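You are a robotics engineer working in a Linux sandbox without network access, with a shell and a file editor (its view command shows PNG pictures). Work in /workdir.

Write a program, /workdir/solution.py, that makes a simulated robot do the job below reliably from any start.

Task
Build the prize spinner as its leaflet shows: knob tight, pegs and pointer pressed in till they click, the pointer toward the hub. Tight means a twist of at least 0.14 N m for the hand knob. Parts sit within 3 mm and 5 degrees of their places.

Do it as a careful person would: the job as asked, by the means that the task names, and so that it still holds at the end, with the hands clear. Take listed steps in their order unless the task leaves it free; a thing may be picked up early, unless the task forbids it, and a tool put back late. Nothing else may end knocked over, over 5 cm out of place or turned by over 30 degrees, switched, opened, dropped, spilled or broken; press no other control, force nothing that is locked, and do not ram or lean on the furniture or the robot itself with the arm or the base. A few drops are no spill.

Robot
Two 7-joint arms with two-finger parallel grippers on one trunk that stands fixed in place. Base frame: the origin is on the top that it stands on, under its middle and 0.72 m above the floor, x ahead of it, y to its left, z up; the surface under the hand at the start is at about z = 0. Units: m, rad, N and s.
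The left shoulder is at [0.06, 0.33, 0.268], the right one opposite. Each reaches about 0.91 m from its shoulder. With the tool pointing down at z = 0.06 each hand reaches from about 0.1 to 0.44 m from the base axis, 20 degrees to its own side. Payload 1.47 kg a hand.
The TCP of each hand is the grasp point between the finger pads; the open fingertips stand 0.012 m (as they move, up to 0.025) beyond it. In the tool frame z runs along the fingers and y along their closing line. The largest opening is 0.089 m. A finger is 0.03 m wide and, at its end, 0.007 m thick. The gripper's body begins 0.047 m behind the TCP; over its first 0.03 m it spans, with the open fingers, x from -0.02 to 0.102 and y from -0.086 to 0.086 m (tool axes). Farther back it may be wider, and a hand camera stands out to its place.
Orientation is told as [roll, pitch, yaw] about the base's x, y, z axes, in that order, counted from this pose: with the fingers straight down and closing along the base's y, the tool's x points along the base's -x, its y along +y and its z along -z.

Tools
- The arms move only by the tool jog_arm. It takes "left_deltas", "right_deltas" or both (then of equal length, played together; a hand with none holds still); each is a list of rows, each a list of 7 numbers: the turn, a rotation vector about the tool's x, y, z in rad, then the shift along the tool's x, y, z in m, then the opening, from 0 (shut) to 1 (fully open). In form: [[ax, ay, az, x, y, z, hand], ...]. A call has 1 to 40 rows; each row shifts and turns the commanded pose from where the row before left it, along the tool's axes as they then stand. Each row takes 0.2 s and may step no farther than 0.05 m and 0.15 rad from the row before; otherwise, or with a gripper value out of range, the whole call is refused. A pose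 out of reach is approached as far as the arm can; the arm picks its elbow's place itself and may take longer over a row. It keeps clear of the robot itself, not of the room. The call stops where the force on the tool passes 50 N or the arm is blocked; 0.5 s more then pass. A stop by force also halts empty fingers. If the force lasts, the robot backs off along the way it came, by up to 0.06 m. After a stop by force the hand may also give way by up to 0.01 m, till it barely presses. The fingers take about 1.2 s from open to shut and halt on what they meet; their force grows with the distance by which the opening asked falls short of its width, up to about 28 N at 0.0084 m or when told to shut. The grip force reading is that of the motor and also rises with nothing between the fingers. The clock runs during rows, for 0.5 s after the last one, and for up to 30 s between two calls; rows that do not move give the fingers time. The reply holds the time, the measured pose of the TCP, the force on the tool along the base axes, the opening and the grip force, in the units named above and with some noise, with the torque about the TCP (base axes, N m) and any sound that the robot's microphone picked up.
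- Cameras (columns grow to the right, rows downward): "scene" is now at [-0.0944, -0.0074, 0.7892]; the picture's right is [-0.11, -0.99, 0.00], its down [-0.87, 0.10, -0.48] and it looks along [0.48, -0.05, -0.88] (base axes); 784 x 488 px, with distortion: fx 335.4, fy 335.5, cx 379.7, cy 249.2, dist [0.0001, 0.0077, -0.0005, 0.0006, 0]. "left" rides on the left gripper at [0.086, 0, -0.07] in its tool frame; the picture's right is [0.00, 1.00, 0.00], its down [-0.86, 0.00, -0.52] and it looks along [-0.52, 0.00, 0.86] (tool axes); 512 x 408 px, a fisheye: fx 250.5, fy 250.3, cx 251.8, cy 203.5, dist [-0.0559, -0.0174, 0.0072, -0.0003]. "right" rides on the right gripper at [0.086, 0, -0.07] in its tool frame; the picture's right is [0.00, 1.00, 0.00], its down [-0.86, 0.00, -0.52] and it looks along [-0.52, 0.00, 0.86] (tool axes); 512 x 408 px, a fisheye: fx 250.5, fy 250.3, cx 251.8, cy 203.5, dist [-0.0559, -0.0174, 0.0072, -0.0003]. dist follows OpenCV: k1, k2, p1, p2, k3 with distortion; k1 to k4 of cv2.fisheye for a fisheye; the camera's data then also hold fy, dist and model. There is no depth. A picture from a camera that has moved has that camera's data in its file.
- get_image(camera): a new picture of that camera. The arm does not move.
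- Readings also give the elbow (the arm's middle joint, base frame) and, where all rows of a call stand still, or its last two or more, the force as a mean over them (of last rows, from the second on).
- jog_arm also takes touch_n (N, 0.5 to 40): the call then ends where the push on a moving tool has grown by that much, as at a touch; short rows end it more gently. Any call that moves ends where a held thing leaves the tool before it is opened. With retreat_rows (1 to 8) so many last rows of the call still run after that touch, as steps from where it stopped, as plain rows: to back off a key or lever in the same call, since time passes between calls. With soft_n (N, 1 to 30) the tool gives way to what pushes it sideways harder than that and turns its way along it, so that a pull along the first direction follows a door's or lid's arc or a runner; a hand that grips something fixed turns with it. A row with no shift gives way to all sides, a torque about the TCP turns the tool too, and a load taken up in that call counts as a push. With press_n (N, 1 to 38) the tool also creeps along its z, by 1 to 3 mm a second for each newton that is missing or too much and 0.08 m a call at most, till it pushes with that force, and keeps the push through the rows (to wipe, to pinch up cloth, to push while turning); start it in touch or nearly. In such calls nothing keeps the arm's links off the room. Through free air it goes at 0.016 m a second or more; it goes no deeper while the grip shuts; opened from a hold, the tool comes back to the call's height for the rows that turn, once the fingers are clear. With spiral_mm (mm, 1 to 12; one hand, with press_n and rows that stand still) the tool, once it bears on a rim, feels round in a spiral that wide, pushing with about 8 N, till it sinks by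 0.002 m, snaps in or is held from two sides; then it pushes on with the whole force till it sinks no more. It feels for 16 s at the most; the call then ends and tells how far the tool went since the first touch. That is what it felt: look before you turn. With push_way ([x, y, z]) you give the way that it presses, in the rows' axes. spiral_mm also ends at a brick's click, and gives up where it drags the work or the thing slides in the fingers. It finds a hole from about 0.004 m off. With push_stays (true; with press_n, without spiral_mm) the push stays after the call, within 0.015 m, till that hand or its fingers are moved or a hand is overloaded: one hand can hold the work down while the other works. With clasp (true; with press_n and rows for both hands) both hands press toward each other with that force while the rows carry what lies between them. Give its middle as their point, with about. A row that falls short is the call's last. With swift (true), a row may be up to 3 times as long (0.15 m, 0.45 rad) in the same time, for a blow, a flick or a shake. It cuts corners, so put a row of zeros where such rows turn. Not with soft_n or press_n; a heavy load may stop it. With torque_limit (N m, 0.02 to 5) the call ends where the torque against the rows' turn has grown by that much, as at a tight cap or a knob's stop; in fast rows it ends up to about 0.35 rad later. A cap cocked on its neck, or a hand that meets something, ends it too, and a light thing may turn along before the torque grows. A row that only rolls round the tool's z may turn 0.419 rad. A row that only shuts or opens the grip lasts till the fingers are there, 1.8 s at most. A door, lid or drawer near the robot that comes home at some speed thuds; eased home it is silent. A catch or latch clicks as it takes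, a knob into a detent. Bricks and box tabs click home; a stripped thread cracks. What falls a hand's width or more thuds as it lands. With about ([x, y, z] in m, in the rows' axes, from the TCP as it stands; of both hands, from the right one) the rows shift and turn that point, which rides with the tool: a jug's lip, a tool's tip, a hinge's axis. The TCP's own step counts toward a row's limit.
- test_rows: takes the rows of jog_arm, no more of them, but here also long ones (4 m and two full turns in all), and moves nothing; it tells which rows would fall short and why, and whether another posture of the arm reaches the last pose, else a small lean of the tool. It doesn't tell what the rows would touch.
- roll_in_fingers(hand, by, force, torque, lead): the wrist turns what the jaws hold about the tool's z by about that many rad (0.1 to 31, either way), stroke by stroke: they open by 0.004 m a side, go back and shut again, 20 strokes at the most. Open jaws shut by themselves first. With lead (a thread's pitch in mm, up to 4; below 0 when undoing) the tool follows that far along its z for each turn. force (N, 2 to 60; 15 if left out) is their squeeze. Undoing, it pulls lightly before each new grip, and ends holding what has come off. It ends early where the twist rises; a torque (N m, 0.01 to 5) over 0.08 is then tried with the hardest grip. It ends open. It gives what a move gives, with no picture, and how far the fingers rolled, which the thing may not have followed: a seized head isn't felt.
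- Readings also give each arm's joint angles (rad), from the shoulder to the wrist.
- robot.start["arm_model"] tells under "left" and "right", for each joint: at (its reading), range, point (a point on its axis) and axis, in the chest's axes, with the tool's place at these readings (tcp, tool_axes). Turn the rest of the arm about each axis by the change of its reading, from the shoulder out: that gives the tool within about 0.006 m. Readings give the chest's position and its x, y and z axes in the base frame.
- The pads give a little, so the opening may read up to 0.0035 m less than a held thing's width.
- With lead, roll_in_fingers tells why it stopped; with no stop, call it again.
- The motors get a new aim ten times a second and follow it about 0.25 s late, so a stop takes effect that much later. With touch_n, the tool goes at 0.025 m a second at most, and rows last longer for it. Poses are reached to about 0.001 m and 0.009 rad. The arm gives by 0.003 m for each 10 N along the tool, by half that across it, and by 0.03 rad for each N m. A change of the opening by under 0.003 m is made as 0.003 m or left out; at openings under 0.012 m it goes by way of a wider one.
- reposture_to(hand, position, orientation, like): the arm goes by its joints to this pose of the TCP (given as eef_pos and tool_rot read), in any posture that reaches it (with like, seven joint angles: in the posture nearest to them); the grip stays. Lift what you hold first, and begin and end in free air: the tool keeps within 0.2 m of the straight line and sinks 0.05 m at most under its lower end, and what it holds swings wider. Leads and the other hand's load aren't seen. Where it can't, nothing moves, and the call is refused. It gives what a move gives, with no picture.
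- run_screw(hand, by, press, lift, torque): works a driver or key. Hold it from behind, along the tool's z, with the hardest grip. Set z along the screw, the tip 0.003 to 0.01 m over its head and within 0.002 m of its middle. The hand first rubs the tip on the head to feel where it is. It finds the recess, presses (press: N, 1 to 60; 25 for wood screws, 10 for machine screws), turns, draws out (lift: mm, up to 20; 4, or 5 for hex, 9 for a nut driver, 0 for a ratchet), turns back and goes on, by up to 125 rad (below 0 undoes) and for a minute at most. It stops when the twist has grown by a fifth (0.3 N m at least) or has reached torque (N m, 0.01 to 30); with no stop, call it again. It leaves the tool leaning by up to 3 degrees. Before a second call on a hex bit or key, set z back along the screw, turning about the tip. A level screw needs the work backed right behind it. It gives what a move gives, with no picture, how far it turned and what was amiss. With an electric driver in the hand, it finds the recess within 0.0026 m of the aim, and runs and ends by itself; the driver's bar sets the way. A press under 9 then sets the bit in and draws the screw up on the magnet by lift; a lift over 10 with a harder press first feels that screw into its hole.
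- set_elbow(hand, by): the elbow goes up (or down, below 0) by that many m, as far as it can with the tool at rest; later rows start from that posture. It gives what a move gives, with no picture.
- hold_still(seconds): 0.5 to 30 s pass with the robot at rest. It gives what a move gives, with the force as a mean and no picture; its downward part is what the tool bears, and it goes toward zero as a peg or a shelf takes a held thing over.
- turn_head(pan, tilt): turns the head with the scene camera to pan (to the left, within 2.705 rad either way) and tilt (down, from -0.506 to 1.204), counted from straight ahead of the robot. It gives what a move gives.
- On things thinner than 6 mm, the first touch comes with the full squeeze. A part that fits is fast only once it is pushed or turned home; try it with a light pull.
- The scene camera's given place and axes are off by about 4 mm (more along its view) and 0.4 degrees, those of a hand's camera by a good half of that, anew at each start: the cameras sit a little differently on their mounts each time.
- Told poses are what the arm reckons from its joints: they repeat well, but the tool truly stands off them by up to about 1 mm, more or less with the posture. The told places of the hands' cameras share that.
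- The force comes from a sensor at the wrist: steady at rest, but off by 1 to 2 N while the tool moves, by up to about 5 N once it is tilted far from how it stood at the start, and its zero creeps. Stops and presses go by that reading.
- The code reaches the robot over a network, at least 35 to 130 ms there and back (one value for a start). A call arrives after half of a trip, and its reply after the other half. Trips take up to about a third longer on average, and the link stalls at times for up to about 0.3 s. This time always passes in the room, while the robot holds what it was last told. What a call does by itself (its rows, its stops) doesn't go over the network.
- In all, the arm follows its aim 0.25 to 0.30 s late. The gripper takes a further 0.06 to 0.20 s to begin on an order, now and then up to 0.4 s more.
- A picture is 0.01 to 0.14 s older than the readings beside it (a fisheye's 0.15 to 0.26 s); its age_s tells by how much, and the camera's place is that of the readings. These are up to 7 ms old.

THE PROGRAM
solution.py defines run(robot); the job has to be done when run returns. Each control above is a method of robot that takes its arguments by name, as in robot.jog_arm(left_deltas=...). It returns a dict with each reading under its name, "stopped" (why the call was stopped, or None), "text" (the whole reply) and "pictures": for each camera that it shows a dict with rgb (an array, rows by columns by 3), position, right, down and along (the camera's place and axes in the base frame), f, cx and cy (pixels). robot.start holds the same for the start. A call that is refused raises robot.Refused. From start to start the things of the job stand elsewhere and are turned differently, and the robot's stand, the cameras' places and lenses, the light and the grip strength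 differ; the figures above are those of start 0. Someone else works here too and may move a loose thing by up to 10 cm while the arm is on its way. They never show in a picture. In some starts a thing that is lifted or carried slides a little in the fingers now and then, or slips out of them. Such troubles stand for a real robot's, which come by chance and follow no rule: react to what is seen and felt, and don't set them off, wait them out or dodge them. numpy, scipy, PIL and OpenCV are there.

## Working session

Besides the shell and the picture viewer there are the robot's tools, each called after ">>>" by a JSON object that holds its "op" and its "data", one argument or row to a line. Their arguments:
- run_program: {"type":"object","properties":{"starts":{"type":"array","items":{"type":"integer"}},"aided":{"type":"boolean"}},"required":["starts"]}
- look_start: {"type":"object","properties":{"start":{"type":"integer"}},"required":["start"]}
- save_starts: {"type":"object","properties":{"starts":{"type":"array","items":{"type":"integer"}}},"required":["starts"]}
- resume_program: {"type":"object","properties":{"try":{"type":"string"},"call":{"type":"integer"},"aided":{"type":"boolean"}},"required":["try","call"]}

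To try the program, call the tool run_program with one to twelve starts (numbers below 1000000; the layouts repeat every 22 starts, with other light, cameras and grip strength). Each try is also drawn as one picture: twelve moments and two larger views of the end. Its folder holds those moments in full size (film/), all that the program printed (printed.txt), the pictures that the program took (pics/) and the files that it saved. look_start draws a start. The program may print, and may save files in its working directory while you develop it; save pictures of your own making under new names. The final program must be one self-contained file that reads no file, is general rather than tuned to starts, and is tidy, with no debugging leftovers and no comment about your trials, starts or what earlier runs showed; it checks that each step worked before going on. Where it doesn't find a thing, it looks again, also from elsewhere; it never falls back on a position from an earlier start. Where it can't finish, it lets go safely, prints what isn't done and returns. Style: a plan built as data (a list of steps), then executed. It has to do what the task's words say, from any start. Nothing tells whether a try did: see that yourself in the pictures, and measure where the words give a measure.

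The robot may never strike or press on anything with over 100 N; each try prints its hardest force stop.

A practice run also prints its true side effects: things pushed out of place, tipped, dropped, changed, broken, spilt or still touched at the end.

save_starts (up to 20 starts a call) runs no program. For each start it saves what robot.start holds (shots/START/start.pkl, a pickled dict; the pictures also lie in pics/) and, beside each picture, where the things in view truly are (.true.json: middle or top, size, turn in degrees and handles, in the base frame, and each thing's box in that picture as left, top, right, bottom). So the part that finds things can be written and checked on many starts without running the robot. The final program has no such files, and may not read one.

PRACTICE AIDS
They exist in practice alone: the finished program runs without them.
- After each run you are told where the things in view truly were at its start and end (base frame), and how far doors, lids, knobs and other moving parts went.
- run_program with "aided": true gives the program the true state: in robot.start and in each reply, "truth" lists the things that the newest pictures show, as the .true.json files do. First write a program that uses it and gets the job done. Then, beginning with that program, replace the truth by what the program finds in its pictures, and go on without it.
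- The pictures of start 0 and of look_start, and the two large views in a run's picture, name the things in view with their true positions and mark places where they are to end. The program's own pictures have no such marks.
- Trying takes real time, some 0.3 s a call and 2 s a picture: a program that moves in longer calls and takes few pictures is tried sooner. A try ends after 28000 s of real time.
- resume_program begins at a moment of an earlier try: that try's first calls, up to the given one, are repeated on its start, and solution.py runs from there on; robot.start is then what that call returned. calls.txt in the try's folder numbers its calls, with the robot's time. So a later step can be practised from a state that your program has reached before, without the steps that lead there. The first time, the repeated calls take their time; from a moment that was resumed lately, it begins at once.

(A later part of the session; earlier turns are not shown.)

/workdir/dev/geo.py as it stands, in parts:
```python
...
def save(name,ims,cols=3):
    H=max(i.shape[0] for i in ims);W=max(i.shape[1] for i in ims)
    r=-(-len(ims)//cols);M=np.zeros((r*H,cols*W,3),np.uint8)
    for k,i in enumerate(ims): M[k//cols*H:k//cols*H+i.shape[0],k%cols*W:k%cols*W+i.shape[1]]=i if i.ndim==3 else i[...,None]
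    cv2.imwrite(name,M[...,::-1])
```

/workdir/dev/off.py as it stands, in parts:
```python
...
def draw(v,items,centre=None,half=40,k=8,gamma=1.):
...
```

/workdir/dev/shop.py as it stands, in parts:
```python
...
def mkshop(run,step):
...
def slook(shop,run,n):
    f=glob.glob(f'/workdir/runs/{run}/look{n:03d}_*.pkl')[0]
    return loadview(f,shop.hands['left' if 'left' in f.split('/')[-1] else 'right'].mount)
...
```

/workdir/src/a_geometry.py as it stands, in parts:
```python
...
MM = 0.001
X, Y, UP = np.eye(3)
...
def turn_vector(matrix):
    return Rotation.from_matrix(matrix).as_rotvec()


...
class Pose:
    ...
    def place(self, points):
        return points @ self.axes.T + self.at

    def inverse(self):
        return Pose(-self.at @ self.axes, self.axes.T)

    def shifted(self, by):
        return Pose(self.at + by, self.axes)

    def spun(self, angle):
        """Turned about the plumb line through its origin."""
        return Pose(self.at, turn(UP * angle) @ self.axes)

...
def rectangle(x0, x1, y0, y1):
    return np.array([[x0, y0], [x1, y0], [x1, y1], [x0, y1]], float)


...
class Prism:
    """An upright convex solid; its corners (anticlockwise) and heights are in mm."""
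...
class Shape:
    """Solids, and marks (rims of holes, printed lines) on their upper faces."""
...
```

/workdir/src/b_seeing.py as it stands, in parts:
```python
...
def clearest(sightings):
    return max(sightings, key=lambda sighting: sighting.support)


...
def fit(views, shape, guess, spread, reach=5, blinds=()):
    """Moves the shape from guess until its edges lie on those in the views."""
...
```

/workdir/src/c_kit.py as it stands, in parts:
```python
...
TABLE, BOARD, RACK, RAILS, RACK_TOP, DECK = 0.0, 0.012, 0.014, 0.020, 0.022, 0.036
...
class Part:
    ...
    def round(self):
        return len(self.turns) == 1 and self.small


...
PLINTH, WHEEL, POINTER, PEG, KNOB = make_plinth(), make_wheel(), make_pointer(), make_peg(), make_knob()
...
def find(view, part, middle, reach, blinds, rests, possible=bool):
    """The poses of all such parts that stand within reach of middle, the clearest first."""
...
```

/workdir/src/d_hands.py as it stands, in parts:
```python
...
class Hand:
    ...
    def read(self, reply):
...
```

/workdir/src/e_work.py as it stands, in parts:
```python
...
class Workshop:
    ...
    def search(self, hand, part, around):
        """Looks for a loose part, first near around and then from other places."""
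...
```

```bash
cd /workdir && sed -n 331,660p src/e_work.py; cat src/f_plan.py; cat dev/build.sh; cat dev/dbg.py; cat dev/shop.py
```

```text
                break
        hand.move(hand.holding_at(self.over_axle(hand, AXLE_TIP + 2 * MM)), 0.01)

    def thread(self, hand, part):
        """Slides a ring or the wheel down the axle."""
        if part not in self.stack:
            self.pick(hand, part)
            self.line_up(hand)
            if not (hand.feel_to(hand.holding_at(self.over_axle(hand, AXLE_SHOULDER + 2 * MM)), 4)
                    and hand.tap_in(self.over_axle(hand, AXLE_SHOULDER), 3 * MM)):
                hand.move(hand.tool.shifted(UP * 0.012))
                raise Trouble(f"the {part.name} did not slide onto the axle")
            seat = self.seat(part).at[2] + 1.5 * MM
            for _ in range(4):
                hand.feel_to(hand.aim.shifted(UP * (seat - hand.carried.at[2])), 4)
                print("  lowered to", (hand.carried.at - self.plinth.at) / MM, hand.force)  #dbg
                if hand.carried.at[2] < seat + 2.5 * MM:
                    break
            pose = hand.carried
            hand.ease()
            hand.release()
            hand.rise()
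            if part is WHEEL:
                self.wheel = self.seat(WHEEL).spun(pose.yaw - self.plinth.yaw)
            self.stack.append(part)
        self.check_seated(hand, part)

    def looks_seated(self, hand, part):
        view = hand.look()
        self.follow(hand, view)
        if part is WHEEL:
            sighting = fit([view], part.shape, self.wheel, FREE)
        else:
            blinds = [(PLINTH.shape, self.plinth)]
            sighting = fit([view], part.shape, self.seat(part), [0.2 * MM, 0.2 * MM, 3 * MM, 0, 0, 0], 3, blinds)
        print("  seated", part.name, (sighting.pose.at - self.seat(part).at) / MM, sighting.support)  #dbg
        return sighting.support > 0.35 and sighting.pose.at[2] < self.seat(part).at[2] + 3 * MM

    def check_seated(self, hand, part):
        if not self.looks_seated(hand, part):
            self.overlook(hand)
            if not self.looks_seated(hand, part):
                self.stack.remove(part)
                self.wheel, hand.lost_at = None if part is WHEEL else self.wheel, self.plinth.at
                raise Trouble(f"the {part.name} is not in its place")

    def start_thread(self, hand, part):
        """Turns the knob onto the thread until it holds against a light pull."""
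        self.pick(hand, part)
        self.line_up(hand)
        hand.tare()
        if hand.feel_to(hand.aim.shifted(UP * -0.008), 2.5):
            raise Trouble("the knob missed the axle")
        print("  knob touch", (hand.carried.at - self.plinth.at) / MM, hand.force)  #dbg
        hand.jog([hand.aim.spun(-0.1 * n) for n in range(1, 8)], press_n=4)
        print("  knob start", (hand.carried.at - self.plinth.at) / MM, hand.force, hand.torque)  #dbg
        if not hand.tug(4 * MM):
            raise Trouble("the knob has not caught the thread")
        hand.release(0.008)
        self.stack.append(part)

    def screw_on(self, hand, part):
        """Starts the knob on the thread and turns it tight."""
        if part not in self.stack:
            self.start_thread(hand, part)
        on_axle = level(self.plinth.at)
        for _ in range(6):
            height = min(hand.tool.at[2], self.seat(part).at[2] + 0.006 + part.grip_height + FINGERTIP)
            hand.travel(Pose(on_axle + UP * height, downward(hand.outward(on_axle) + 0.8)), part.width + 0.008)
            hand.roll(by=25, force=15, torque=0.2, lead=1.0)
            print("  rolled", (hand.tool.at - self.plinth.at) / MM, hand.stopped, hand.force, hand.twist(hand.tool))  #dbg
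            if hand.stopped:
                break
        hand.grip(0.0)
        idle = hand.torque[2]
        for _ in range(8):
            hand.jog([hand.aim.spun(-0.01)])
            twist = hand.torque[2] - idle
            print("  twist", twist, np.degrees(tool_yaw(hand.tool)), idle)  #dbg
            if twist > TIGHT:
                break
        hand.ease()
        hand.grip(part.width + 0.012)
        if twist <= TIGHT:
            raise Trouble("the knob is not tight yet")
        hand.rise()
        self.check_seated(hand, part)

    def hole_bearing(self, hole):
        """How far the hole lies anticlockwise from the station."""
        return wrap(self.wheel.yaw + bearing(HOLES[hole]) - self.plinth.yaw - STATION)

    def empty_holes(self):
        return [hole for hole in range(len(HOLES)) if hole not in self.pegged]

    def station_hole(self):
        return min(self.empty_holes(), key=lambda hole: abs(self.hole_bearing(hole)))

    def over_hole(self, hand, point, tilt=ROCKING):
        """The tool's pose that holds the peg's end at point, its top tilted outward, with the camera outside."""
        outward = bearing(point - self.wheel.at)
        upright = Pose(point).spun(outward + math.pi - tool_yaw(hand.holding_at(Pose(point))))
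        return hand.holding_at(Pose(point, turn(tilt * np.cross(UP, heading(outward))) @ upright.axes))

    def aim_peg(self, hand):
        """Holds the peg over the next hole and sees both in one picture; gives the hole and its mouth."""
        for _ in range(3):
            if abs(self.hole_bearing(self.station_hole())) > 0.6 * SECTOR:
                self.put_back(hand)
                raise Trouble("the wheel has spun on")
            mouth = self.wheel.place(HOLES[self.station_hole()])
            hand.travel(self.over_hole(hand, mouth + UP * 0.023))
            view = hand.look()
            self.check_hold(hand, view)
            self.follow(hand, view)
            hole = self.station_hole()
            rim = fit([view], HOLE, Pose(self.wheel.place(HOLES[hole])), NUDGE, 3, hand.shown_load(view))
            print("   rim", (rim.pose.at - self.wheel.place(HOLES[hole])) @ view.tool.axes / MM, "sup %.2f" % rim.support, rim.count)  #dbg
            if rim.support > 0.7 and rim.count >= 14 and np.linalg.norm(rim.pose.at - mouth) < 0.012:
                return hole, rim.pose.at
        raise Trouble("the next hole is not to be seen")

    def enter_hole(self, hand, mouth, attempt):
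        """Slides the tilted peg across the hole, rights it and pushes lightly; tells whether it sank in."""
        outward = unit(level(mouth - self.wheel.at))
        along = np.cross(UP, outward)
        side, radial, _ = sunflower(attempt)
        target = mouth + along * (side + sum(self.peg_offsets) / (len(self.peg_offsets) + 0.5)) + outward * radial / 2

        def pose(tilt, out, height):
            return self.over_hole(hand, target + (outward * out + UP * height) * MM, tilt)

        hand.move(pose(PEG_TILT, -1.5, 3), 0.01)
        hand.tare()
        hand.jog([pose(PEG_TILT, -1.5, height) for height in (1.5, 0, -1.2)])
        offset = (hand.carried.at - mouth) @ along
        hand.jog([pose(PEG_TILT, out, -2) for out in (-1.5, -0.9, -0.3, 0.3, 0.9, 0.9)]
                 + [pose(*row) for row in np.linspace([PEG_TILT, 0.9, -2], [ROCKING, 0.2, -3.6], 6)[1:]])
        print("  try %d aim %.2f at %.2f out %.2f F %.1f" % (attempt, (target - mouth) @ along / MM, offset / MM, (hand.carried.at - mouth) @ outward / MM, hand.pressure))  #dbg
        depths, forces = [mouth[2] - hand.carried.at[2]], [hand.pressure]
        firm, softness = max(2.5, forces[0]), 0.0
        steps = hand.push(hand.load.hold.at, target + outward * 0.2 * MM, 1 * MM)
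        while firm < 5 and forces[-1] < min(firm + 4.5, 8) and depths[-1] < RIM_DEPTH + PEG_DEPTH:
            depths.append(mouth[2] - next(steps))
            forces.append(max(hand.pressure, forces[-1]))
            if forces[-1] > firm + 2:
                softness = (depths[-1] - np.interp(firm, forces, depths)) / (forces[-1] - firm)
                if softness < 0.08 * MM:
                    break
        print("   slope %.2f" % (softness / MM))  #dbg
        if softness > 0.18 * MM or hand.clicked:
            self.peg_offsets.append(offset)
            return True
        slid = np.interp(firm, forces, depths) - RIM_DEPTH - 0.08 * MM * (firm - 2.5)
        if abs(slid) > 0.8 * MM:
            print("   slid", slid / MM)  #dbg
            hand.load.hold = hand.load.hold.nudged(np.r_[UP * 0.7 * slid, 0, 0, 0])
        return firm >= 5 and hand.tug(depths[-1] + 4 * MM)

    def wedge_peg(self, hand, mouth, wrings):
        """Pushes the peg on as hard as the fingers can hold it."""
        line = mouth - 0.5 * MM * unit(level(mouth - self.wheel.at))
        for height in hand.push(hand.load.hold.at, line, 1.4 * MM):
            if hand.pressure > HOLDING * hand.squeeze and not hand.clicked:
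                hand.wring()
                wrings -= 1
            if hand.clicked or not wrings or height < mouth[2] - RIM_DEPTH - PEG_DEPTH - MM:
                return

    def set_peg(self, hand):
        """Leaves the held peg standing fast in the next hole, between the loosened fingers."""
        for attempt in range(16):
            if hand.load.hold.at[2] < FINGERTIP + PEG.grip_height - 4 * MM:
                self.put_back(hand)
                self.pick(hand, PEG)
            hole, mouth = self.aim_peg(hand)
            if self.enter_hole(hand, mouth, attempt):
                self.wedge_peg(hand, mouth, 3)
                if hand.clicked:
                    break
                if hand.tug(0.011):
                    self.wedge_peg(hand, mouth, 1)
                    break
            else:
                hand.ease(0.01)
        else:
            raise Trouble("the peg does not find its hole")
        self.pegged.add(hole)
        self.proud = None if hand.clicked else hole
        self.wheel = self.wheel.spun(wrap(bearing(hand.carried.at - self.wheel.at) - bearing(self.peg_seat(hole).at - self.wheel.at)))
        hand.ease(2.5 * MM)
        hand.release(1.5 * MM)

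    def press_home(self, hand, part, seat, proud):
        """Presses with the shut fingers on the top of a part that stands proud of its seat, until it clicks."""
        top = seat.at + UP * (part.height + proud)
        over = Pose(top + UP * (FINGERTIP + 8 * MM), downward(tool_yaw(hand.tool)))
        hand.grip(hand.width + 0.01)
        hand.move(hand.aim.shifted(UP * max(0.0, over.at[2] + 4 * MM - hand.aim.at[2])), 0.01)
        hand.travel(over, 0.0)
        hand.grip(0.0)
        hand.move(over.shifted(UP * -7 * MM))
        hand.tare()
        for height in hand.push(UP * FINGERTIP, top, 1.6 * MM):
            if hand.clicked or hand.pressure > 28 or height < top[2] - 0.014:
                break
        home = hand.clicked or (hand.pressure > 28 and height < top[2] - proud + 1 * MM)
        hand.ease(0.012)
        if not home:
            raise Trouble(f"the {part.name} did not click")

    def fit_peg(self, hand, part, number):
        """Presses a peg into the next hole until it clicks."""
        while len(self.pegged) < number or self.proud is not None:
            if self.proud is None:
                if not hand.load and hand.lost_at is None:
                    self.turn_wheel(hand)
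                self.pick(hand, part)
                self.set_peg(hand)
            else:
                self.press_home(hand, part, self.peg_seat(self.proud), 6 * MM)
                self.proud = None

    def check_pegs(self, hand):
        """Makes sure that every hole holds a peg."""
        self.survey(hand)
        self.fit_peg(hand, PEG, len(HOLES))
        self.turn_wheel(hand)

    def turn_wheel(self, hand):
        """Turns the wheel by its pegs until an empty hole is at the station, or else until it stands as it was put on."""
        for _ in range(10):
            if self.empty_holes():
                angle = min((SECTOR / 2 - self.hole_bearing(hole)) % (2 * math.pi) for hole in self.empty_holes()) - SECTOR / 2
            else:
                angle = wrap(self.plinth.yaw - self.wheel.yaw)
            if abs(angle) < (SECTOR / 2 if self.empty_holes() else 0.05):
                return
            angle = np.clip(angle, -SECTOR, 1.25 * SECTOR)
            hole = min(self.pegged, key=lambda hole: abs(self.hole_bearing(hole) + angle / 2 - SECTOR / 2))
            self.straddle(hand, hole)
            self.crank(hand, angle)
            self.follow(hand, hand.look())
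        raise Trouble("the wheel does not stay where it is turned")

    def straddle(self, hand, hole):
        """Takes a seated peg loosely between the fingers."""
        def around_peg():
            seat = self.peg_seat(hole).at
            return Pose(seat + UP * (PEG.grip_height + 2 * MM + FINGERTIP), downward(bearing(seat - self.wheel.at) + math.pi))

        astray = hand.tool.place(UP * FINGERTIP) - around_peg().place(UP * FINGERTIP)
        if np.linalg.norm(level(astray)) > 6 * MM or astray[2] > 4 * MM:
            for _ in range(3):
                over = around_peg().shifted(UP * 0.024)
                hand.travel(over, PEG.width + 0.02)
                self.follow(hand, hand.look())
                if np.linalg.norm(level(around_peg().at - over.at)) < 3 * MM:
                    break
            if not hand.feel_to(around_peg(), 4):
                raise Trouble("the fingers met the peg")
            hand.grip(PEG.width + 1.5 * MM)

    def crank(self, hand, angle):
        """Turns the wheel by the peg that stands loosely between the fingers."""
        axle = Pose(self.wheel.at)
        arm = axle.inverse() @ hand.aim
        count = max(1, math.ceil(abs(angle) / 0.07))
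        shares = 0.5 - 0.5 * np.cos(np.linspace(0, math.pi, count + 1)[1:])
        hand.jog([axle.spun(angle * share) @ arm for share in shares])
        self.wheel = self.wheel.spun(angle)
        hand.grip(PEG.width + 0.014)
        hand.rise()

    def set_pointer(self, hand):
        """Leaves the held pointer standing in its socket."""
        hand.travel(hand.holding_at(self.plinth @ Pose(SOCKET + UP * 0.025)))
        view = hand.look()
        self.check_hold(hand, view)
        blinds = self.built() + hand.shown_load(view)
        plinth = fit([view], PLINTH.shape, self.plinth, np.add(NUDGE, TURNING), 8, blinds).pose
        socket = fit([view], SOCKET_RIM, plinth, NUDGE, 3, blinds)
        print("  socket", socket.pose.at / MM, np.degrees(socket.pose.yaw), socket.support, socket.count)  #dbg
        if socket.support < 0.6:
            raise Trouble("the socket is not to be seen")
        mouth = socket.pose @ Pose(SOCKET)
        if not hand.feel_to(hand.holding_at(mouth.shifted(UP * 3 * MM)), 4) or not hand.tap_in(mouth, 3 * MM):
            raise Trouble("the pointer missed its socket")
        for height in hand.push(hand.load.hold.at, hand.carried.at, 1.6 * MM):
            if hand.pressure > 5 or height < mouth.at[2] - TENON_DEPTH - 5 * MM:
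                break
        if height > mouth.at[2] - TENON_DEPTH / 2:
            hand.ease(0.012)
            raise Trouble("the pointer sticks in its socket")
        self.pointer = mouth.shifted(UP * -TENON_DEPTH)
        hand.ease()
        hand.release(2 * MM)

    def fit_pointer(self, hand, part):
        """Presses the pointer into its socket, its tip toward the hub."""
        if not self.pointer:
            self.pick(hand, part)
            self.set_pointer(hand)
        self.press_home(hand, part, self.pointer, 2 * MM)

    def inspect(self, hand):
        """Looks the finished spinner over."""
        view = self.survey(hand)
        pointer = fit([view], POINTER.shape, self.plinth @ Pose(SOCKET - UP * TENON_DEPTH), np.add(NUDGE, TURNING), 3,
                      [(PLINTH.shape, self.plinth), *self.built()])
        print("  pointer", (pointer.pose.at - self.pointer.at) / MM, pointer.support, pointer.count)  #dbg
        if self.empty_holes() or pointer.support < 0.4:
            raise Trouble("a peg or the pointer is not to be seen in its place")

    def recover(self, hand):
        """Frees the hand after a trouble and looks at the spinner again."""
        if not hand.load and hand.opening < 0.06:
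            hand.grip(hand.width + 0.008)
        self.sighted.clear()
        hand.rise()
        if self.plinth and hand.mount.any():
            self.survey(hand)


# ------------------------------------------------------------------ the plan

@dataclass
class Step:
    name: str
    side: str
    skill: object
    details: tuple = ()
    attempts: int = 8


PLAN = [
    Step("set up the left camera", "left", Workshop.prepare_left),
    Step("find the plinth", "left", Workshop.find_plinth),
    Step("put the collar on the axle", "left", Workshop.thread, (COLLAR,)),
    Step("put the bearing on the axle", "left", Workshop.thread, (BEARING,)),
    Step("put the wheel on the axle", "left", Workshop.thread, (WHEEL,)),
    Step("set up the right camera", "right", Workshop.prepare_right),
    Step("put the washer on the axle", "right", Workshop.thread, (WASHER,)),
    Step("screw the knob tight", "right", Workshop.screw_on, (KNOB,)),
    *[step for number in range(1, len(HOLES) + 1) for step in (
        Step(f"press in peg {number}", "right", Workshop.fit_peg, (PEG, number)),
        Step(f"turn the wheel on after peg {number}", "right", Workshop.turn_wheel))],
    Step("check the pegs", "right", Workshop.check_pegs),
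    Step("press in the pointer", "right", Workshop.fit_pointer, (POINTER,)),
    Step("look the spinner over", "right", Workshop.inspect),
    Step("clear the hand away", "right", Workshop.park),
]


def attempt(name, skill, shop, hand, *details):
    """Runs a skill; tells whether it worked."""
    try:
        skill(shop, hand, *details)
    except (Trouble, hand.robot.Refused) as trouble:
        print(f"{name}: {trouble}")
        return False
    return True


def carry_out(step, shop):
    hand = shop.hands[step.side]
    for number in range(step.attempts):
        if attempt(step.name, step.skill, shop, hand, *step.details):
            return True
        if number % 3 == 2:
            attempt("put back for a new grip", Workshop.put_back, shop, hand)
        attempt("look again", Workshop.recover, shop, hand)
    attempt("let go", Workshop.put_back, shop, hand)
    return False


def run(robot):
    robot = Spy(robot)  #dbg
    shop = Workshop(robot)
    first = load_state(shop)  #dbg
    for number, step in enumerate(PLAN):
        if number < first: continue  #dbg
        dump_state(shop, number, robot)  #dbg
        if number >= STOP: return  #dbg
        print("== %s (call %d, look %d, t %.0f)" % (step.name, robot.calls, robot.n, robot.last["t"]))  #dbg
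        if not carry_out(step, shop):
            print("Not done: " + "; ".join(left.name for left in PLAN[number:]))
            return
    print("The spinner is built.")
# build.sh [final | - | statefile] [stop step] [extra file]
cd /workdir
if [ "$1" = final ]; then cat src/[a-f]*.py | grep -v '#dbg$' > solution.py; else cat src/[a-f]*.py dev/dbg.py > solution.py
if [ -f "$1" ]; then echo "RESUME = $(cat $1)" >> solution.py; python3 -c "print('call',eval(open('$1').read())['call'])"; fi
if [ -n "$2" ]; then echo "STOP = $2" >> solution.py; fi
if [ -n "$3" ]; then cat $3 >> solution.py; fi
fi
python3 -c "import solution"; wc -l solution.py

# ---- development only
import pickle
np.set_printoptions(precision=4, suppress=True, linewidth=200)
class Spy:
    def __init__(s, robot):
        s.r = robot; s.start = robot.start; s.Refused = robot.Refused; s.last = robot.start; s.n = 0; s.calls = 0; s.truth = robot.start.get('truth', [])
    def __getattr__(s, name):
        def call(**kw):
            rep = getattr(s.r, name)(**kw); s.calls += 1
            if 'truth' in rep: s.truth = rep['truth']
            if name == 'get_image':
                cam = kw['camera']; p = rep['pictures'][cam]
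                pickle.dump((p, {k: v for k, v in s.last.items() if k not in ('pictures', 'truth', 'arm_model')}, rep.get('truth')), open(f'look{s.n:03d}_{cam}.pkl', 'wb'))
                s.n += 1
                if 'truth' in rep:
                    tcp = np.array(s.last[cam + '_eef_pos'])
                    print('   T look', s.n - 1, np.round(tcp * 1000).tolist(), [(t['name'].split()[-1], *np.round(np.array(t['centre']) * 1000).astype(int).tolist(), t['tilt']) for t in rep['truth'] if np.linalg.norm(np.array(t['centre']) - tcp + [0, 0, .025]) < .04])
                hs = [l for l in rep['text'].split('\n') if l.startswith('heard')]
                if hs: print('   ~ (image)', hs)
            elif name != 'test_rows':
                s.last = rep
                ex = [l for l in rep['text'].split('\n') if not l.startswith(('t:', 'left_', 'right_', 'chest', 'head pan', 'left joints', 'right joints'))]
                ex = [l for l in ex if 'changed by as much as was asked' not in l]
                if ex: print('   ~', s.calls, name, [e[:260] for e in ex])
            return rep
        return call
def dump_state(shop, number, robot):
    P = lambda p: None if p is None else (p.at.tolist(), p.axes.tolist())
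    st = dict(number=number, call=robot.calls + BASE_CALL, plinth=P(shop.plinth), wheel=P(shop.wheel), stack=[p.name for p in shop.stack], pegged=[int(h) for h in shop.pegged], offsets=[float(a) for a in shop.peg_offsets],
              sighted={k: [P(p) for p in v] for k, v in shop.sighted.items()},
              other={k: (v.tolist() if isinstance(v, np.ndarray) else v) for k, v in shop.__dict__.items() if isinstance(v, (float, int, np.ndarray))},
              hands={s: dict(mount=P(h.mount) if isinstance(h.mount, Pose) else h.mount.tolist(), aim=P(h.aim), opening=float(h.opening), places=[P(q) for q in h.camera_places], middles=[float(m) for m in h.middles]) for s, h in shop.hands.items()})
    st['other'] = {k: float(v) if isinstance(v, np.floating) else v for k, v in st['other'].items()}
    open(f'state{number:02d}.txt', 'w').write(repr(st))
def load_state(shop):
    global BASE_CALL
    st = RESUME
    if not st: return 0
    BASE_CALL = st['call']
    P = lambda p: None if p is None else Pose(np.array(p[0]), np.array(p[1]))
    parts = {p.name: p for p in (COLLAR, BEARING, WHEEL, WASHER, KNOB)}
    shop.plinth, shop.wheel, shop.stack, shop.pegged = P(st['plinth']), P(st['wheel']), [parts[n] for n in st['stack']], set(st['pegged'])
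    shop.peg_offsets = st.get('offsets', [])
    shop.sighted = {k: [P(p) for p in v] for k, v in st['sighted'].items()}
    for k, v in st['other'].items(): setattr(shop, k, np.array(v) if isinstance(v, list) else v)
    for s, h in st['hands'].items():
        hand = shop.hands[s]; hand.mount = P(h['mount']) if len(h['mount']) == 2 else np.array(h['mount']); hand.opening = h['opening']
        hand.camera_places = [P(q) for q in h.get('places', [])]
        hand.middles = h.get('middles', [])
        if h['aim']: hand.aim = P(h['aim'])
    return st['number']
BASE_CALL = 0
RESUME = None
STOP = 99
_run = run
def run(robot):
    try: _run(robot)
    except Exception:
        import traceback; print(traceback.format_exc())
    print("\n" * 3000)
# offline workshop from a state file
exec(open('/workdir/dev/off.py').read())
for f in ('d_hands','e_work'): exec(open(f'/workdir/src/{f}.py').read())
def mkshop(run,step):
    st=eval(open(f'/workdir/runs/{run}/state{step:02d}.txt').read())
    P=lambda p: None if p is None else Pose(np.array(p[0]),np.array(p[1]))
    shop=Workshop.__new__(Workshop); parts={p.name:p for p in (COLLAR,BEARING,WHEEL,WASHER,KNOB)}
    shop.plinth,shop.wheel,shop.stack,shop.pegged=P(st['plinth']),P(st['wheel']),[parts[n] for n in st['stack']],set(st['pegged'])
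    shop.height_error=st['other']['height_error']; shop.failed_grasps=0; shop.sighted={}; shop.proud=None
    shop.hands={}
    for side,h in st['hands'].items():
        hand=Hand.__new__(Hand); hand.side=side; hand.sign=1 if side=='left' else -1; hand.shoulder=np.array([.06,.33*hand.sign,.268]); hand.mount=np.array(h['mount']); hand.load=None; hand.middles=h['middles']
        shop.hands[side]=hand
    return shop
def slook(shop,run,n):
    f=glob.glob(f'/workdir/runs/{run}/look{n:03d}_*.pkl')[0]
    return loadview(f,shop.hands['left' if 'left' in f.split('/')[-1] else 'right'].mount)
def tr(v,name): return [(*np.round(np.array(t['centre'])*1000).astype(int).tolist(),t['tilt']) for t in v.truth if name in t['name']]
```

```bash
cd /workdir && ls runs | tail -20; for s in 0 2 4 5 7 9 8; do echo "--- $s"; awk '/== press in the pointer/,/== look the spinner/' runs/039_start$s/printed.txt | grep -E "hold|socket|gripped|centred|tap|slid|found pointer|foot" | head -16; done
```

```text
030_start0
031_start0
032_start0
033_start0
034_start0
035_start0
036_start0
037_start0
038_start0
038_start1
038_start2
038_start3
039_start0
039_start2
039_start4
039_start5
039_start6
039_start7
039_start8
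039_start9
--- 0
    found pointer [(372.7, -244.3, 14.0, 0.94)]
    found pointer [(373.2, -244.6, 14.0, 0.89)]
    found pointer [(373.2, -244.6, 14.0, 0.89)]
    found pointer [(372.3, -244.7, 14.0, 0.91)]
   foot [ 373.2159 -244.8312   15.1104]
    found pointer [(372.3, -244.7, 14.0, 0.91)]
  gripped 0.0221 [ 0.5661  0.6454 -0.2   ]
   centred by 0.13149751220054018
   hold pointer [ 0.3619  0.0008 -0.0001] [-0.     -0.4532 -0.7646] sup 0.67 131 tw -0.14
   hold pointer [ 0.5627  0.0088 -0.0046] [-0.     -0.6019  0.2216] sup 0.79 130 tw -0.11
  socket [279.676  -85.0413  37.0777] -0.17828129075389076 1.0 28
     tap 0 [ 0.1 -0.1 -1. ] 1.0
     tap 0 [ 0.1  0.1 -1.2] 2.7
     tap 1 [-0.4  0.3 -2.9] -0.2
     tap 1 [-0.5  0.3 -4.1] -0.2
--- 2
    found pointer [(392.8, -252.9, 14.0, 0.89)]
    found pointer [(393.2, -252.9, 14.0, 0.89)]
    found pointer [(393.2, -252.9, 14.0, 0.89)]
    found pointer [(393.7, -252.3, 14.0, 0.9)]
   foot [ 393.1323 -252.4056   13.0437]
    found pointer [(393.7, -252.3, 14.0, 0.9)]
  gripped 0.0221 [ 0.3608 -0.4405  1.    ]
   centred by -0.32814879151088494
   hold pointer [ 0.0836 -0.0002  0.0001] [-0.     -0.8627  0.7438] sup 0.66 130 tw -0.88
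   hold pointer [ 0.3633 -0.0055 -0.0052] [-0.     -0.505  -0.0983] sup 0.73 130 tw -0.20
  socket [298.6908 -92.9101  36.265 ] 0.03624964496434678 1.0 28
     tap 0 [ 0.1 -0.1 -0.7] -0.1
     tap 0 [-0.  -0.4 -1.8] -0.7
     tap 0 [ 0.1  0.  -3. ] -0.1
     tap 0 [-0.1 -0.2 -4.2] -0.2
--- 4
    found pointer [(394.2, -242.8, 14.0, 0.92)]
    found pointer [(393.3, -244.1, 14.0, 0.88)]
    found pointer [(393.3, -244.1, 14.0, 0.88)]
    found pointer [(392.9, -244.6, 14.0, 0.89)]
   foot [ 393.3993 -244.4497   14.7412]
    found pointer [(392.9, -244.6, 14.0, 0.89)]
  gripped 0.0216 [ 0.2542  0.2735 -0.4   ]
   centred by 0.39427552176735103
   hold pointer [0.8498 0.0012 0.0026] [ 0.     -0.0323 -3.108 ] sup 0.59 122 tw 0.81
   hold pointer [0.6581 0.0366 0.0016] [ 0.     -0.8614  0.2928] sup 0.60 122 tw -0.30
  socket [297.9829 -84.4269  37.8366] 0.15009367725658 1.0 28
     tap 0 [-0.1  0.4 -1.3] 0.3
     tap 0 [ 0.1  0.6 -1.5] 2.7
     tap 1 [-0.   0.2 -1.8] 0.4
     tap 1 [ 0.2  0.3 -3.5] 0.3
--- 5
    found pointer [(378.8, -230.9, 14.0, 0.95)]
    found pointer [(378.9, -230.7, 14.0, 0.85)]
    found pointer [(378.9, -230.7, 14.0, 0.85)]
    found pointer [(378.4, -230.2, 14.0, 0.92)]
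   foot [ 378.7923 -230.4903   14.1904]
    found pointer [(378.4, -230.2, 14.0, 0.92)]
  gripped 0.0221 [0.3686 0.0142 0.7   ]
   centred by -0.1428453819499742
   hold pointer [ 0.6806 -0.0007  0.0001] [-0.     -0.9636 -0.5172] sup 0.78 123 tw -0.40
   hold pointer [-0.3499 -0.0028  0.0058] [0.     0.0255 1.4883] sup 0.81 122 tw -0.32
  socket [276.6028 -75.1167  36.5714] 1.0383127050026624 1.0 28
     tap 0 [-0.6  0.5 -0.4] 0.1
     tap 0 [-0.2  0.6 -1.2] 1.6
     tap 1 [-0.3  0.6 -1.3] 1.8
     tap 2 [-0.2 -0.6 -1.3] 2.3
     tap 3 [-0.3  0.4 -1.2] 2.4
--- 7
    found pointer [(371.5, -234.2, 14.0, 0.95)]
    found pointer [(371.4, -234.5, 14.0, 0.82)]
    found pointer [(371.4, -234.5, 14.0, 0.82)]
    found pointer [(370.9, -235.0, 14.0, 0.93)]
   foot [ 371.5705 -234.8779   14.9855]
    found pointer [(370.9, -235.0, 14.0, 0.93)]
  gripped 0.022 [0.2754 0.2842 0.5   ]
   centred by 0.3689223704908817
   hold pointer [0.253  0.     0.0008] [-0.     -0.2837 -2.2772] sup 0.68 124 tw -0.06
   hold pointer [ 1.3657  0.0544 -0.0026] [-0.     -1.2243  0.4151] sup 0.75 125 tw -0.00
  socket [280.6785 -72.9272  37.1383] -1.7662997973344232 1.0 21
     tap 0 [ 0.3  0.2 -1.5] -0.2
     tap 0 [ 0.3  0.2 -2.4] -0.1
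     tap 0 [ 0.2 -0.  -3.4] -0.2
--- 9
    found pointer [(384.2, -241.8, 14.0, 0.94)]
    found pointer [(384.3, -241.9, 14.0, 0.91)]
    found pointer [(384.3, -241.9, 14.0, 0.89)]
    found pointer [(384.5, -241.8, 14.0, 0.99)]
   foot [ 384.2853 -241.8272   13.7798]
    found pointer [(384.5, -241.8, 14.0, 0.99)]
  gripped 0.0221 [ 0.5459  0.6301 -0.4   ]
   centred by 0.5698418240486225
   hold pointer [ 1.7201 -0.0008 -0.0016] [-0.     -1.5648 -0.0645] sup 0.76 125 tw -0.03
   hold pointer [-0.9586 -0.0006  0.0271] [-0.      0.5296 -0.7233] sup 0.81 124 tw -0.37
  socket [287.7322 -83.5892  36.2762] 0.028974766109906718 1.0 28
     tap 0 [-0.1 -0.5 -0.8] 0.2
     tap 0 [ 0.4 -0.3 -1.4] 1.9
     tap 1 [ 0.3 -0.2 -1.4] 2.5
     tap 2 [-0.1 -0.1 -2.1] 0.5
     tap 2 [ 0.  -0.3 -3.3] 0.4
--- 8
    found pointer [(380.7, -244.2, 14.0, 0.89)]
    found pointer [(380.7, -244.4, 14.0, 0.82)]
    found pointer [(380.7, -244.4, 14.0, 0.82)]
    found pointer [(380.6, -244.5, 14.0, 0.94)]
   foot [ 380.7134 -244.4524   14.1657]
    found pointer [(380.6, -244.5, 14.0, 0.94)]
  gripped 0.022 [ 0.4786 -0.207  -0.3   ]
   centred by 0.2615499110660835
   hold pointer [ 3.0232 -0.0048  0.003 ] [-0.     -2.4684 -0.531 ] sup 0.69 124 tw 0.27
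   hold pointer [ 1.4538  0.0112 -0.0612] [-0.     -1.4545 -0.0282] sup 0.73 125 tw -0.17
  socket [284.9956 -84.8706  37.4755] 0.2603165581291428 1.0 28
     tap 0 [ 0.2 -0.7 -0.5] 1.4
     tap 0 [ 0.6 -0.5 -0.6] 4.6
     tap 1 [ 0.3 -0.3 -0.6] 4.6
     tap 2 [ 0.6  0.  -0.6] 4.4
     tap 3 [ 0.8  0.2 -0.5] 3.3
```

```bash
cd /workdir && cat dev/off.py; cat dev/sum.py; ls dev; ls runs/039_start8 | head -20
```

```text
import sys,glob,pickle,re
sys.path.insert(0,'/workdir/dev')
for f in sorted(glob.glob('/workdir/src/[a-c]*.py')): exec(open(f).read())
from geo import save
np.set_printoptions(precision=2,suppress=True,linewidth=220)
def loadview(path,mount=np.zeros(6)):
    p,r,tr=pickle.load(open(path,'rb')); side='left' if 'left' in path.split('/')[-1] else 'right'
    tool=Pose(np.array(r[side+'_eef_pos']),Rotation.from_euler('xyz',r[side+'_tool_rot']).as_matrix()@TOOL_DOWN)
    v=View(p,tool,mount); v.blinds.append((finger_shape(r[side+'_width']),tool)); v.truth=tr; v.side=side; v.reply=r; return v
def look(run,n,mount=np.zeros(6)): return loadview(glob.glob(f'/workdir/runs/{run}/look{n:03d}_*.pkl')[0],mount)
def oldview(path,side,width,mount=np.zeros(6)):
    p,r=pickle.load(open(path,'rb'))
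    A=np.array([[0,1,0],[-.857,0,-.515],[-.515,0,.857]]).T
    u,_,vt=np.linalg.svd(np.array([p['right'],p['down'],p['along']]).T); R=(u@vt)@A.T
    tool=Pose(np.array(p['position'])-R@[.086,0,-.07],R)
    v=View(p,tool,mount); v.blinds.append((finger_shape(width),tool)); v.truth=r.get('truth'); return v
def draw(v,items,centre=None,half=40,k=8,gamma=1.):
    im=(255*(np.clip(v.image,0,255)/255)**gamma).astype(np.uint8)
    if centre is None: c=np.array([256,204]); x0,y0=0,0; crop=im
    else:
        c=v.project(centre[None])[0].round().astype(int); x0,y0=c-half
        crop=cv2.copyMakeBorder(im,200,200,200,200,cv2.BORDER_CONSTANT)[y0+200:y0+200+2*half,x0+200:x0+200+2*half]
    crop=cv2.resize(crop,None,fx=k,fy=k,interpolation=cv2.INTER_CUBIC)
    for shape,pose,*bl in items:
        m=v.match(shape,pose,1.5,*bl)
        for p,q,w in zip(v.project(pose.place(m.points)),m.pixels,m.weights):
            a=tuple(int(t) for t in (p-[x0,y0]+.5)*k); b=tuple(int(t) for t in (q-[x0,y0]+.5)*k)
            cv2.circle(crop,a,1,(0,255,0) if w>.3 else (255,0,255),-1)
            if w>.3 and k>3: cv2.line(crop,a,b,(0,255,255),1)
    return crop
import sys,re
# compact log: sum.py run [from-regex [to-regex]] ; env K=regex keeps only those lines
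import os
def fold(run):
    out=[];buf=[]
    for l in open(run+'/printed.txt'):
        if not l.strip(): continue
        l=re.sub(r'(\d\.\d\d)\d+',r'\1',l.rstrip()); l=re.sub(r'\s+',' ',l).replace('[ ','[').replace(' ]',']').replace('array','').replace('.0,',',').replace('.0]',']')
        m=re.match(r' push z (\S+) F (\S+) side \[(\S+) (\S+)\] f \[(\S+) (\S+)\]',l)
        if m: buf.append(('w' if m[3]=='0' else '')+f'{float(m[1]):.1f}/{m[2]}'); continue
        if 'heard: snap' in l: buf.append('SNAP'); continue
        if l.startswith((' slope',' slid')): buf.append('<'+l[1:]+'>'); continue
        if l.startswith(' tug'): buf.append('t'+l[5:].replace(' ','/')); continue
        m=re.match(r' tap (\d+) \[(\S+) (\S+) (\S+)\] (\S+)',l)
        if m: buf.append(f'#{m[1]}({m[2]},{m[3]}){m[4]}/{m[5]}'); continue
        if buf:
            if out[-1].startswith(' try'): out[-1]+=' | '+' '.join(buf)
            else: out.append('   > '+' '.join(buf))
            buf=[]
        out.append(l[:230])
    return out
if __name__=='__main__':
    out=fold(sys.argv[1]); a=sys.argv[2:]
    if a:
        i=next(i for i,l in enumerate(out) if re.search(a[0],l)); out=out[i:]
        if a[1:]:
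            j=next((i for i,l in enumerate(out) if i and re.search(a[1],l)),len(out)); out=out[:j]
    if os.environ.get('K'): out=[l for l in out if re.search(os.environ['K'],l)]
    if os.environ.get('D'): out=[l for l in out if not re.search(os.environ['D'],l)]
    print('\n'.join(out))
build.sh
core0.py
core1.py
dbg.py
e_fric.py
e_ptr.py
e_snap.py
e_top.py
exp_head.py
fit0.py
geo.py
kin.py
lib0.py
lib1.py
m1.py
m2.py
meas.py
mont.py
off.py
pr.sh
shop.py
slide.py
st0_8.txt
sum.py
t1.py
t2.py
t3.py
t4.py
t5.py
up.py
x1.py
x2.py
x3.py
x4.py
x5.py
x6.py
x7.py
calls.txt
film
film.png
look000_left.pkl
look001_left.pkl
look002_left.pkl
look003_left.pkl
look004_left.pkl
look005_left.pkl
look006_left.pkl
look007_left.pkl
look008_left.pkl
look009_left.pkl
look010_left.pkl
look011_left.pkl
look012_left.pkl
look013_left.pkl
look014_left.pkl
look015_left.pkl
look016_left.pkl
```

```bash
cd /workdir && cat > dev/x8.py <<'EOF'
exec(open('/workdir/dev/shop.py').read())
import builtins,io,contextlib
FOOT=Shape([Prism(rectangle(-5,5,-5,5),0,12.5,1.5),Prism(rectangle(-7.8,7.8,-7.8,7.8),12.5,30,2)],plain=[POINTER.shape.solids[1],POINTER.shape.solids[0]])
ims=[]
for run in ['039_start%d'%s for s in (0,2,4,5,7,9,8)]+['038_start%d'%s for s in (1,2,3)]:
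    txt=open(f'runs/{run}/printed.txt').read()
    m=re.search(r'== press in the pointer \(call \d+, look (\d+)',txt)
    if not m: continue
    step=25 if run.startswith('039') else 24
    try: shop=mkshop(run,step)
    except Exception as e: print(run,e); continue
    n0=int(m[1]); vs=[]
    for n in range(n0,n0+7):
        try: vs.append(slook(shop,run,n))
        except Exception: break
    k=next(i for i,v in enumerate(vs) if abs(v.reply['right_width']-.022)<.002)
    near,grip,over=vs[k-1:k+2]
    with contextlib.redirect_stdout(io.StringIO()):
        pose=find(near,POINTER,near.tool.at,.03,[],[RACK])[0]
    pose=Pose(pose.at+UP*shop.height_error).spun(pose.yaw)
    hold=grip.tool.inverse()@pose; hold=hold.shifted(-Y*hold.at[1])
    mid=np.median(shop.hands['right'].middles)
    out=[]
    for v in (grip,over):
        before=v.tool@hold.shifted(Y*mid)
        f=lambda s:'%s r%s %.2f'%(np.round((s.pose.at-before.at)@v.tool.axes/MM,1),np.round(np.degrees(turn_vector((before.inverse()@s.pose).axes)),1),s.support)
        a=clearest(fit([v],POINTER.shape,before,[2*MM,0,0,0,0,0],r) for r in (3,8))
        b=fit([v],FOOT,a.pose,[1*MM,1*MM,0,0,0,0.03],3)
        out.append(f(a)+' | '+f(b))
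    print(run,'mid %.2f'%(mid/MM),' GRIP',out[0],'  OVER',out[1])
    ims.append(draw(over,[(POINTER.shape,before)],before.place(UP*.03),70,3))
save('v/p9.png',np.vstack([np.hstack(ims[:4]),np.hstack((ims[4:]+ims)[:4])]))
EOF
python3 dev/x8.py; for s in 0 2 4 5 7 9; do awk '/== press in the pointer/,/== look the spinner/' runs/039_start$s/printed.txt | grep -E " tap" | tail -1; done
```

```text
039_start0 mid -0.11  GRIP [-0. -0.  0.] r[0. 0. 0.] 0.54 | [ 0.1  0.7 -0. ] r[-0.  -0.   0.3] 0.65   OVER [-0.8 -0.   0. ] r[0. 0. 0.] 0.63 | [ 0.5  0.4 -0. ] r[-0.   0.  -0.2] 0.85
039_start2 mid -0.10  GRIP [-0.6  0.   0. ] r[0. 0. 0.] 0.55 | [-0.6 -0.5 -0. ] r[ 0.   0.  -0.2] 0.54   OVER [-1.2  0.   0. ] r[0. 0. 0.] 0.61 | [-0.9  0.   0. ] r[-0.   0.   0.4] 0.74
039_start4 mid -0.12  GRIP [0.8 0.  0. ] r[0. 0. 0.] 0.59 | [0.8 0.2 0. ] r[ 0.   0.  -1.1] 0.64   OVER [0.9 0.  0. ] r[0. 0. 0.] 0.60 | [1.1 0.6 0. ] r[-0.  -0.  -0.6] 0.79
039_start5 mid 0.23  GRIP [-0.  0.  0.] r[0. 0. 0.] 0.62 | [ 0.  -0.3 -0. ] r[ 0.   0.  -0.2] 0.63   OVER [ 0.5 -0.  -0. ] r[0. 0. 0.] 0.65 | [1.1 0.3 0. ] r[-0.   0.  -1.1] 0.86
039_start7 mid 0.08  GRIP [0.6 0.  0. ] r[0. 0. 0.] 0.50 | [ 0.2  0.5 -0. ] r[-0.  -0.  -0.1] 0.54   OVER [0.3 0.  0. ] r[0. 0. 0.] 0.54 | [1.  0.3 0. ] r[ 0. -0. -1.] 0.76
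039_start9 mid 0.36  GRIP [-0.1  0.   0. ] r[0. 0. 0.] 0.79 | [ 0.  -0.1  0. ] r[ 0.   0.  -1.2] 0.56   OVER [-0.5  0.  -0. ] r[0. 0. 0.] 0.72 | [-0.4 -0.3 -0. ] r[ 0.  -0.   0.2] 0.77
039_start8 mid 0.29  GRIP [-0.  0. -0.] r[0. 0. 0.] 0.47 | [ 0.2 -0.7 -0. ] r[ 0.   0.  -0.7] 0.61   OVER [ 0.9 -0.   0. ] r[0. 0. 0.] 0.71 | [1.  0.2 0. ] r[ 0.  -0.  -0.2] 0.78
038_start1 mid 0.07  GRIP [ 0.5 -0.  -0. ] r[0. 0. 0.] 0.71 | [ 0.5  0.1 -0. ] r[ 0.   0.  -0.4] 0.63   OVER [-0.5  0.   0. ] r[0. 0. 0.] 0.71 | [-0.1  0.5  0. ] r[ 0.   0.  -0.2] 0.86
038_start2 mid 0.10  GRIP [-0.1  0.  -0. ] r[0. 0. 0.] 0.60 | [-0.1 -0.1 -0. ] r[-0.  -0.  -0.7] 0.56   OVER [-0.9  0.  -0. ] r[0. 0. 0.] 0.56 | [-0.3 -0.3 -0. ] r[-0.   0.   0.4] 0.69
038_start3 mid -0.08  GRIP [-0.2 -0.  -0. ] r[0. 0. 0.] 0.54 | [-0.5 -0.2 -0. ] r[-0.   0.   0.3] 0.57   OVER [-0.6 -0.  -0. ] r[0. 0. 0.] 0.62 | [-0.4  0.3 -0. ] r[-0.  -0.  -0.2] 0.77
     tap 1 [-0.5  0.3 -4.1] -0.2
     tap 0 [-0.1 -0.2 -4.2] -0.2
     tap 1 [ 0.2  0.3 -3.5] 0.3
     tap 4 [-0.8 -0.2 -3. ] -0.1
     tap 0 [ 0.2 -0.  -3.4] -0.2
     tap 2 [ 0.  -0.3 -3.3] 0.4
```

```bash
cd /workdir && grep -h "grasp:" runs/039_start*/printed.txt | sed 's/.*grasp: //' | awk '{print $3,$4,$5,$6}' | sort | uniq -c; grep -h resync runs/039_start*/printed.txt | head -30; K='^[a-zA-Z]|^ ~.*(thud|left the tool|force on|blocked)|resync' D='^== |slope' python3 dev/sum.py runs/039_start6
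```

```text
    216 hits 0, first 0
      4 hits 0, first 1
      2 hits 0, first 2
      1 hits 0, first 28
      1 hits 36, first 26
   resync left [-1.8135  0.6414  0.3   ] [-0.0017  0.0014 -0.    ]
   resync right [-0.5743 -0.6216 -1.6   ] [-0.0001  0.003  -0.0008]
   resync left [0.4535 0.5997 1.8172] [-0.0052 -0.0049 -0.0019]
   resync right [-1.4187 -0.2356 -1.7   ] [-0.      0.001  -0.0054]
   resync right [ 5.8579  1.8314 16.7927] [0.03   0.0026 0.0066]
   resync right [-0.6 -0.2 -2. ] [-0.0101 -0.0093 -0.0052]
   resync left [-0.8 -0.1 -1.7] [-0.0013 -0.0025  0.0024]
   resync right [-0.664  -1.0596 -2.1   ] [ 0.0002 -0.002   0.0032]
   resync right [-0.0721 -0.0311 -1.9755] [-0.0001  0.002  -0.0045]
   resync right [-2.4    -0.2    -0.3242] [ 0.001  -0.001   0.0009]
   resync right [-1.7    -0.8    -0.8301] [-0.002   0.002   0.0001]
 resync left [0.45 0.59 1.81] [-0.00 -0.00 -0.00]
 resync right [-1.41 -0.23 -1.7] [-0. 0.00 -0.00]
 ~ 222 jog_arm ['heard: thud', 'stopped in row 7 (right hand): the held thing left the tool; the commanded pose is now the measured one']
press in peg 2: the peg slipped out of the fingers
press in peg 8: the peg is nowhere to be seen
 resync right [5.85 1.83 16.79] [0.03 0.00 0.00]
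 ~ 488 jog_arm ['stops so far: 1, the hardest at 61 N', 'stopped in row 1 (right hand): the force on the tool passed its limit at 61 N (the readings are from after the stop); the commanded pose is now the measured one']
press in peg 8: the right arm was stopped: stopped in row 1 (right hand): the force on the tool passed its limit at 61 N (the readings are from after the stop); the commanded pose is now the measured one
 resync right [-0.6 -0.2 -2.] [-0.01 -0.00 -0.00]
press in peg 8: the peg is nowhere to be seen
press in peg 8: the peg is nowhere to be seen
press in peg 8: the peg could not be picked up
press in peg 8: the peg is nowhere to be seen
press in peg 8: the peg is nowhere to be seen
press in peg 8: the peg is nowhere to be seen
Not done: press in peg 8; turn the wheel on after peg 8; check the pegs; press in the pointer; look the spinner over; clear the hand away
```

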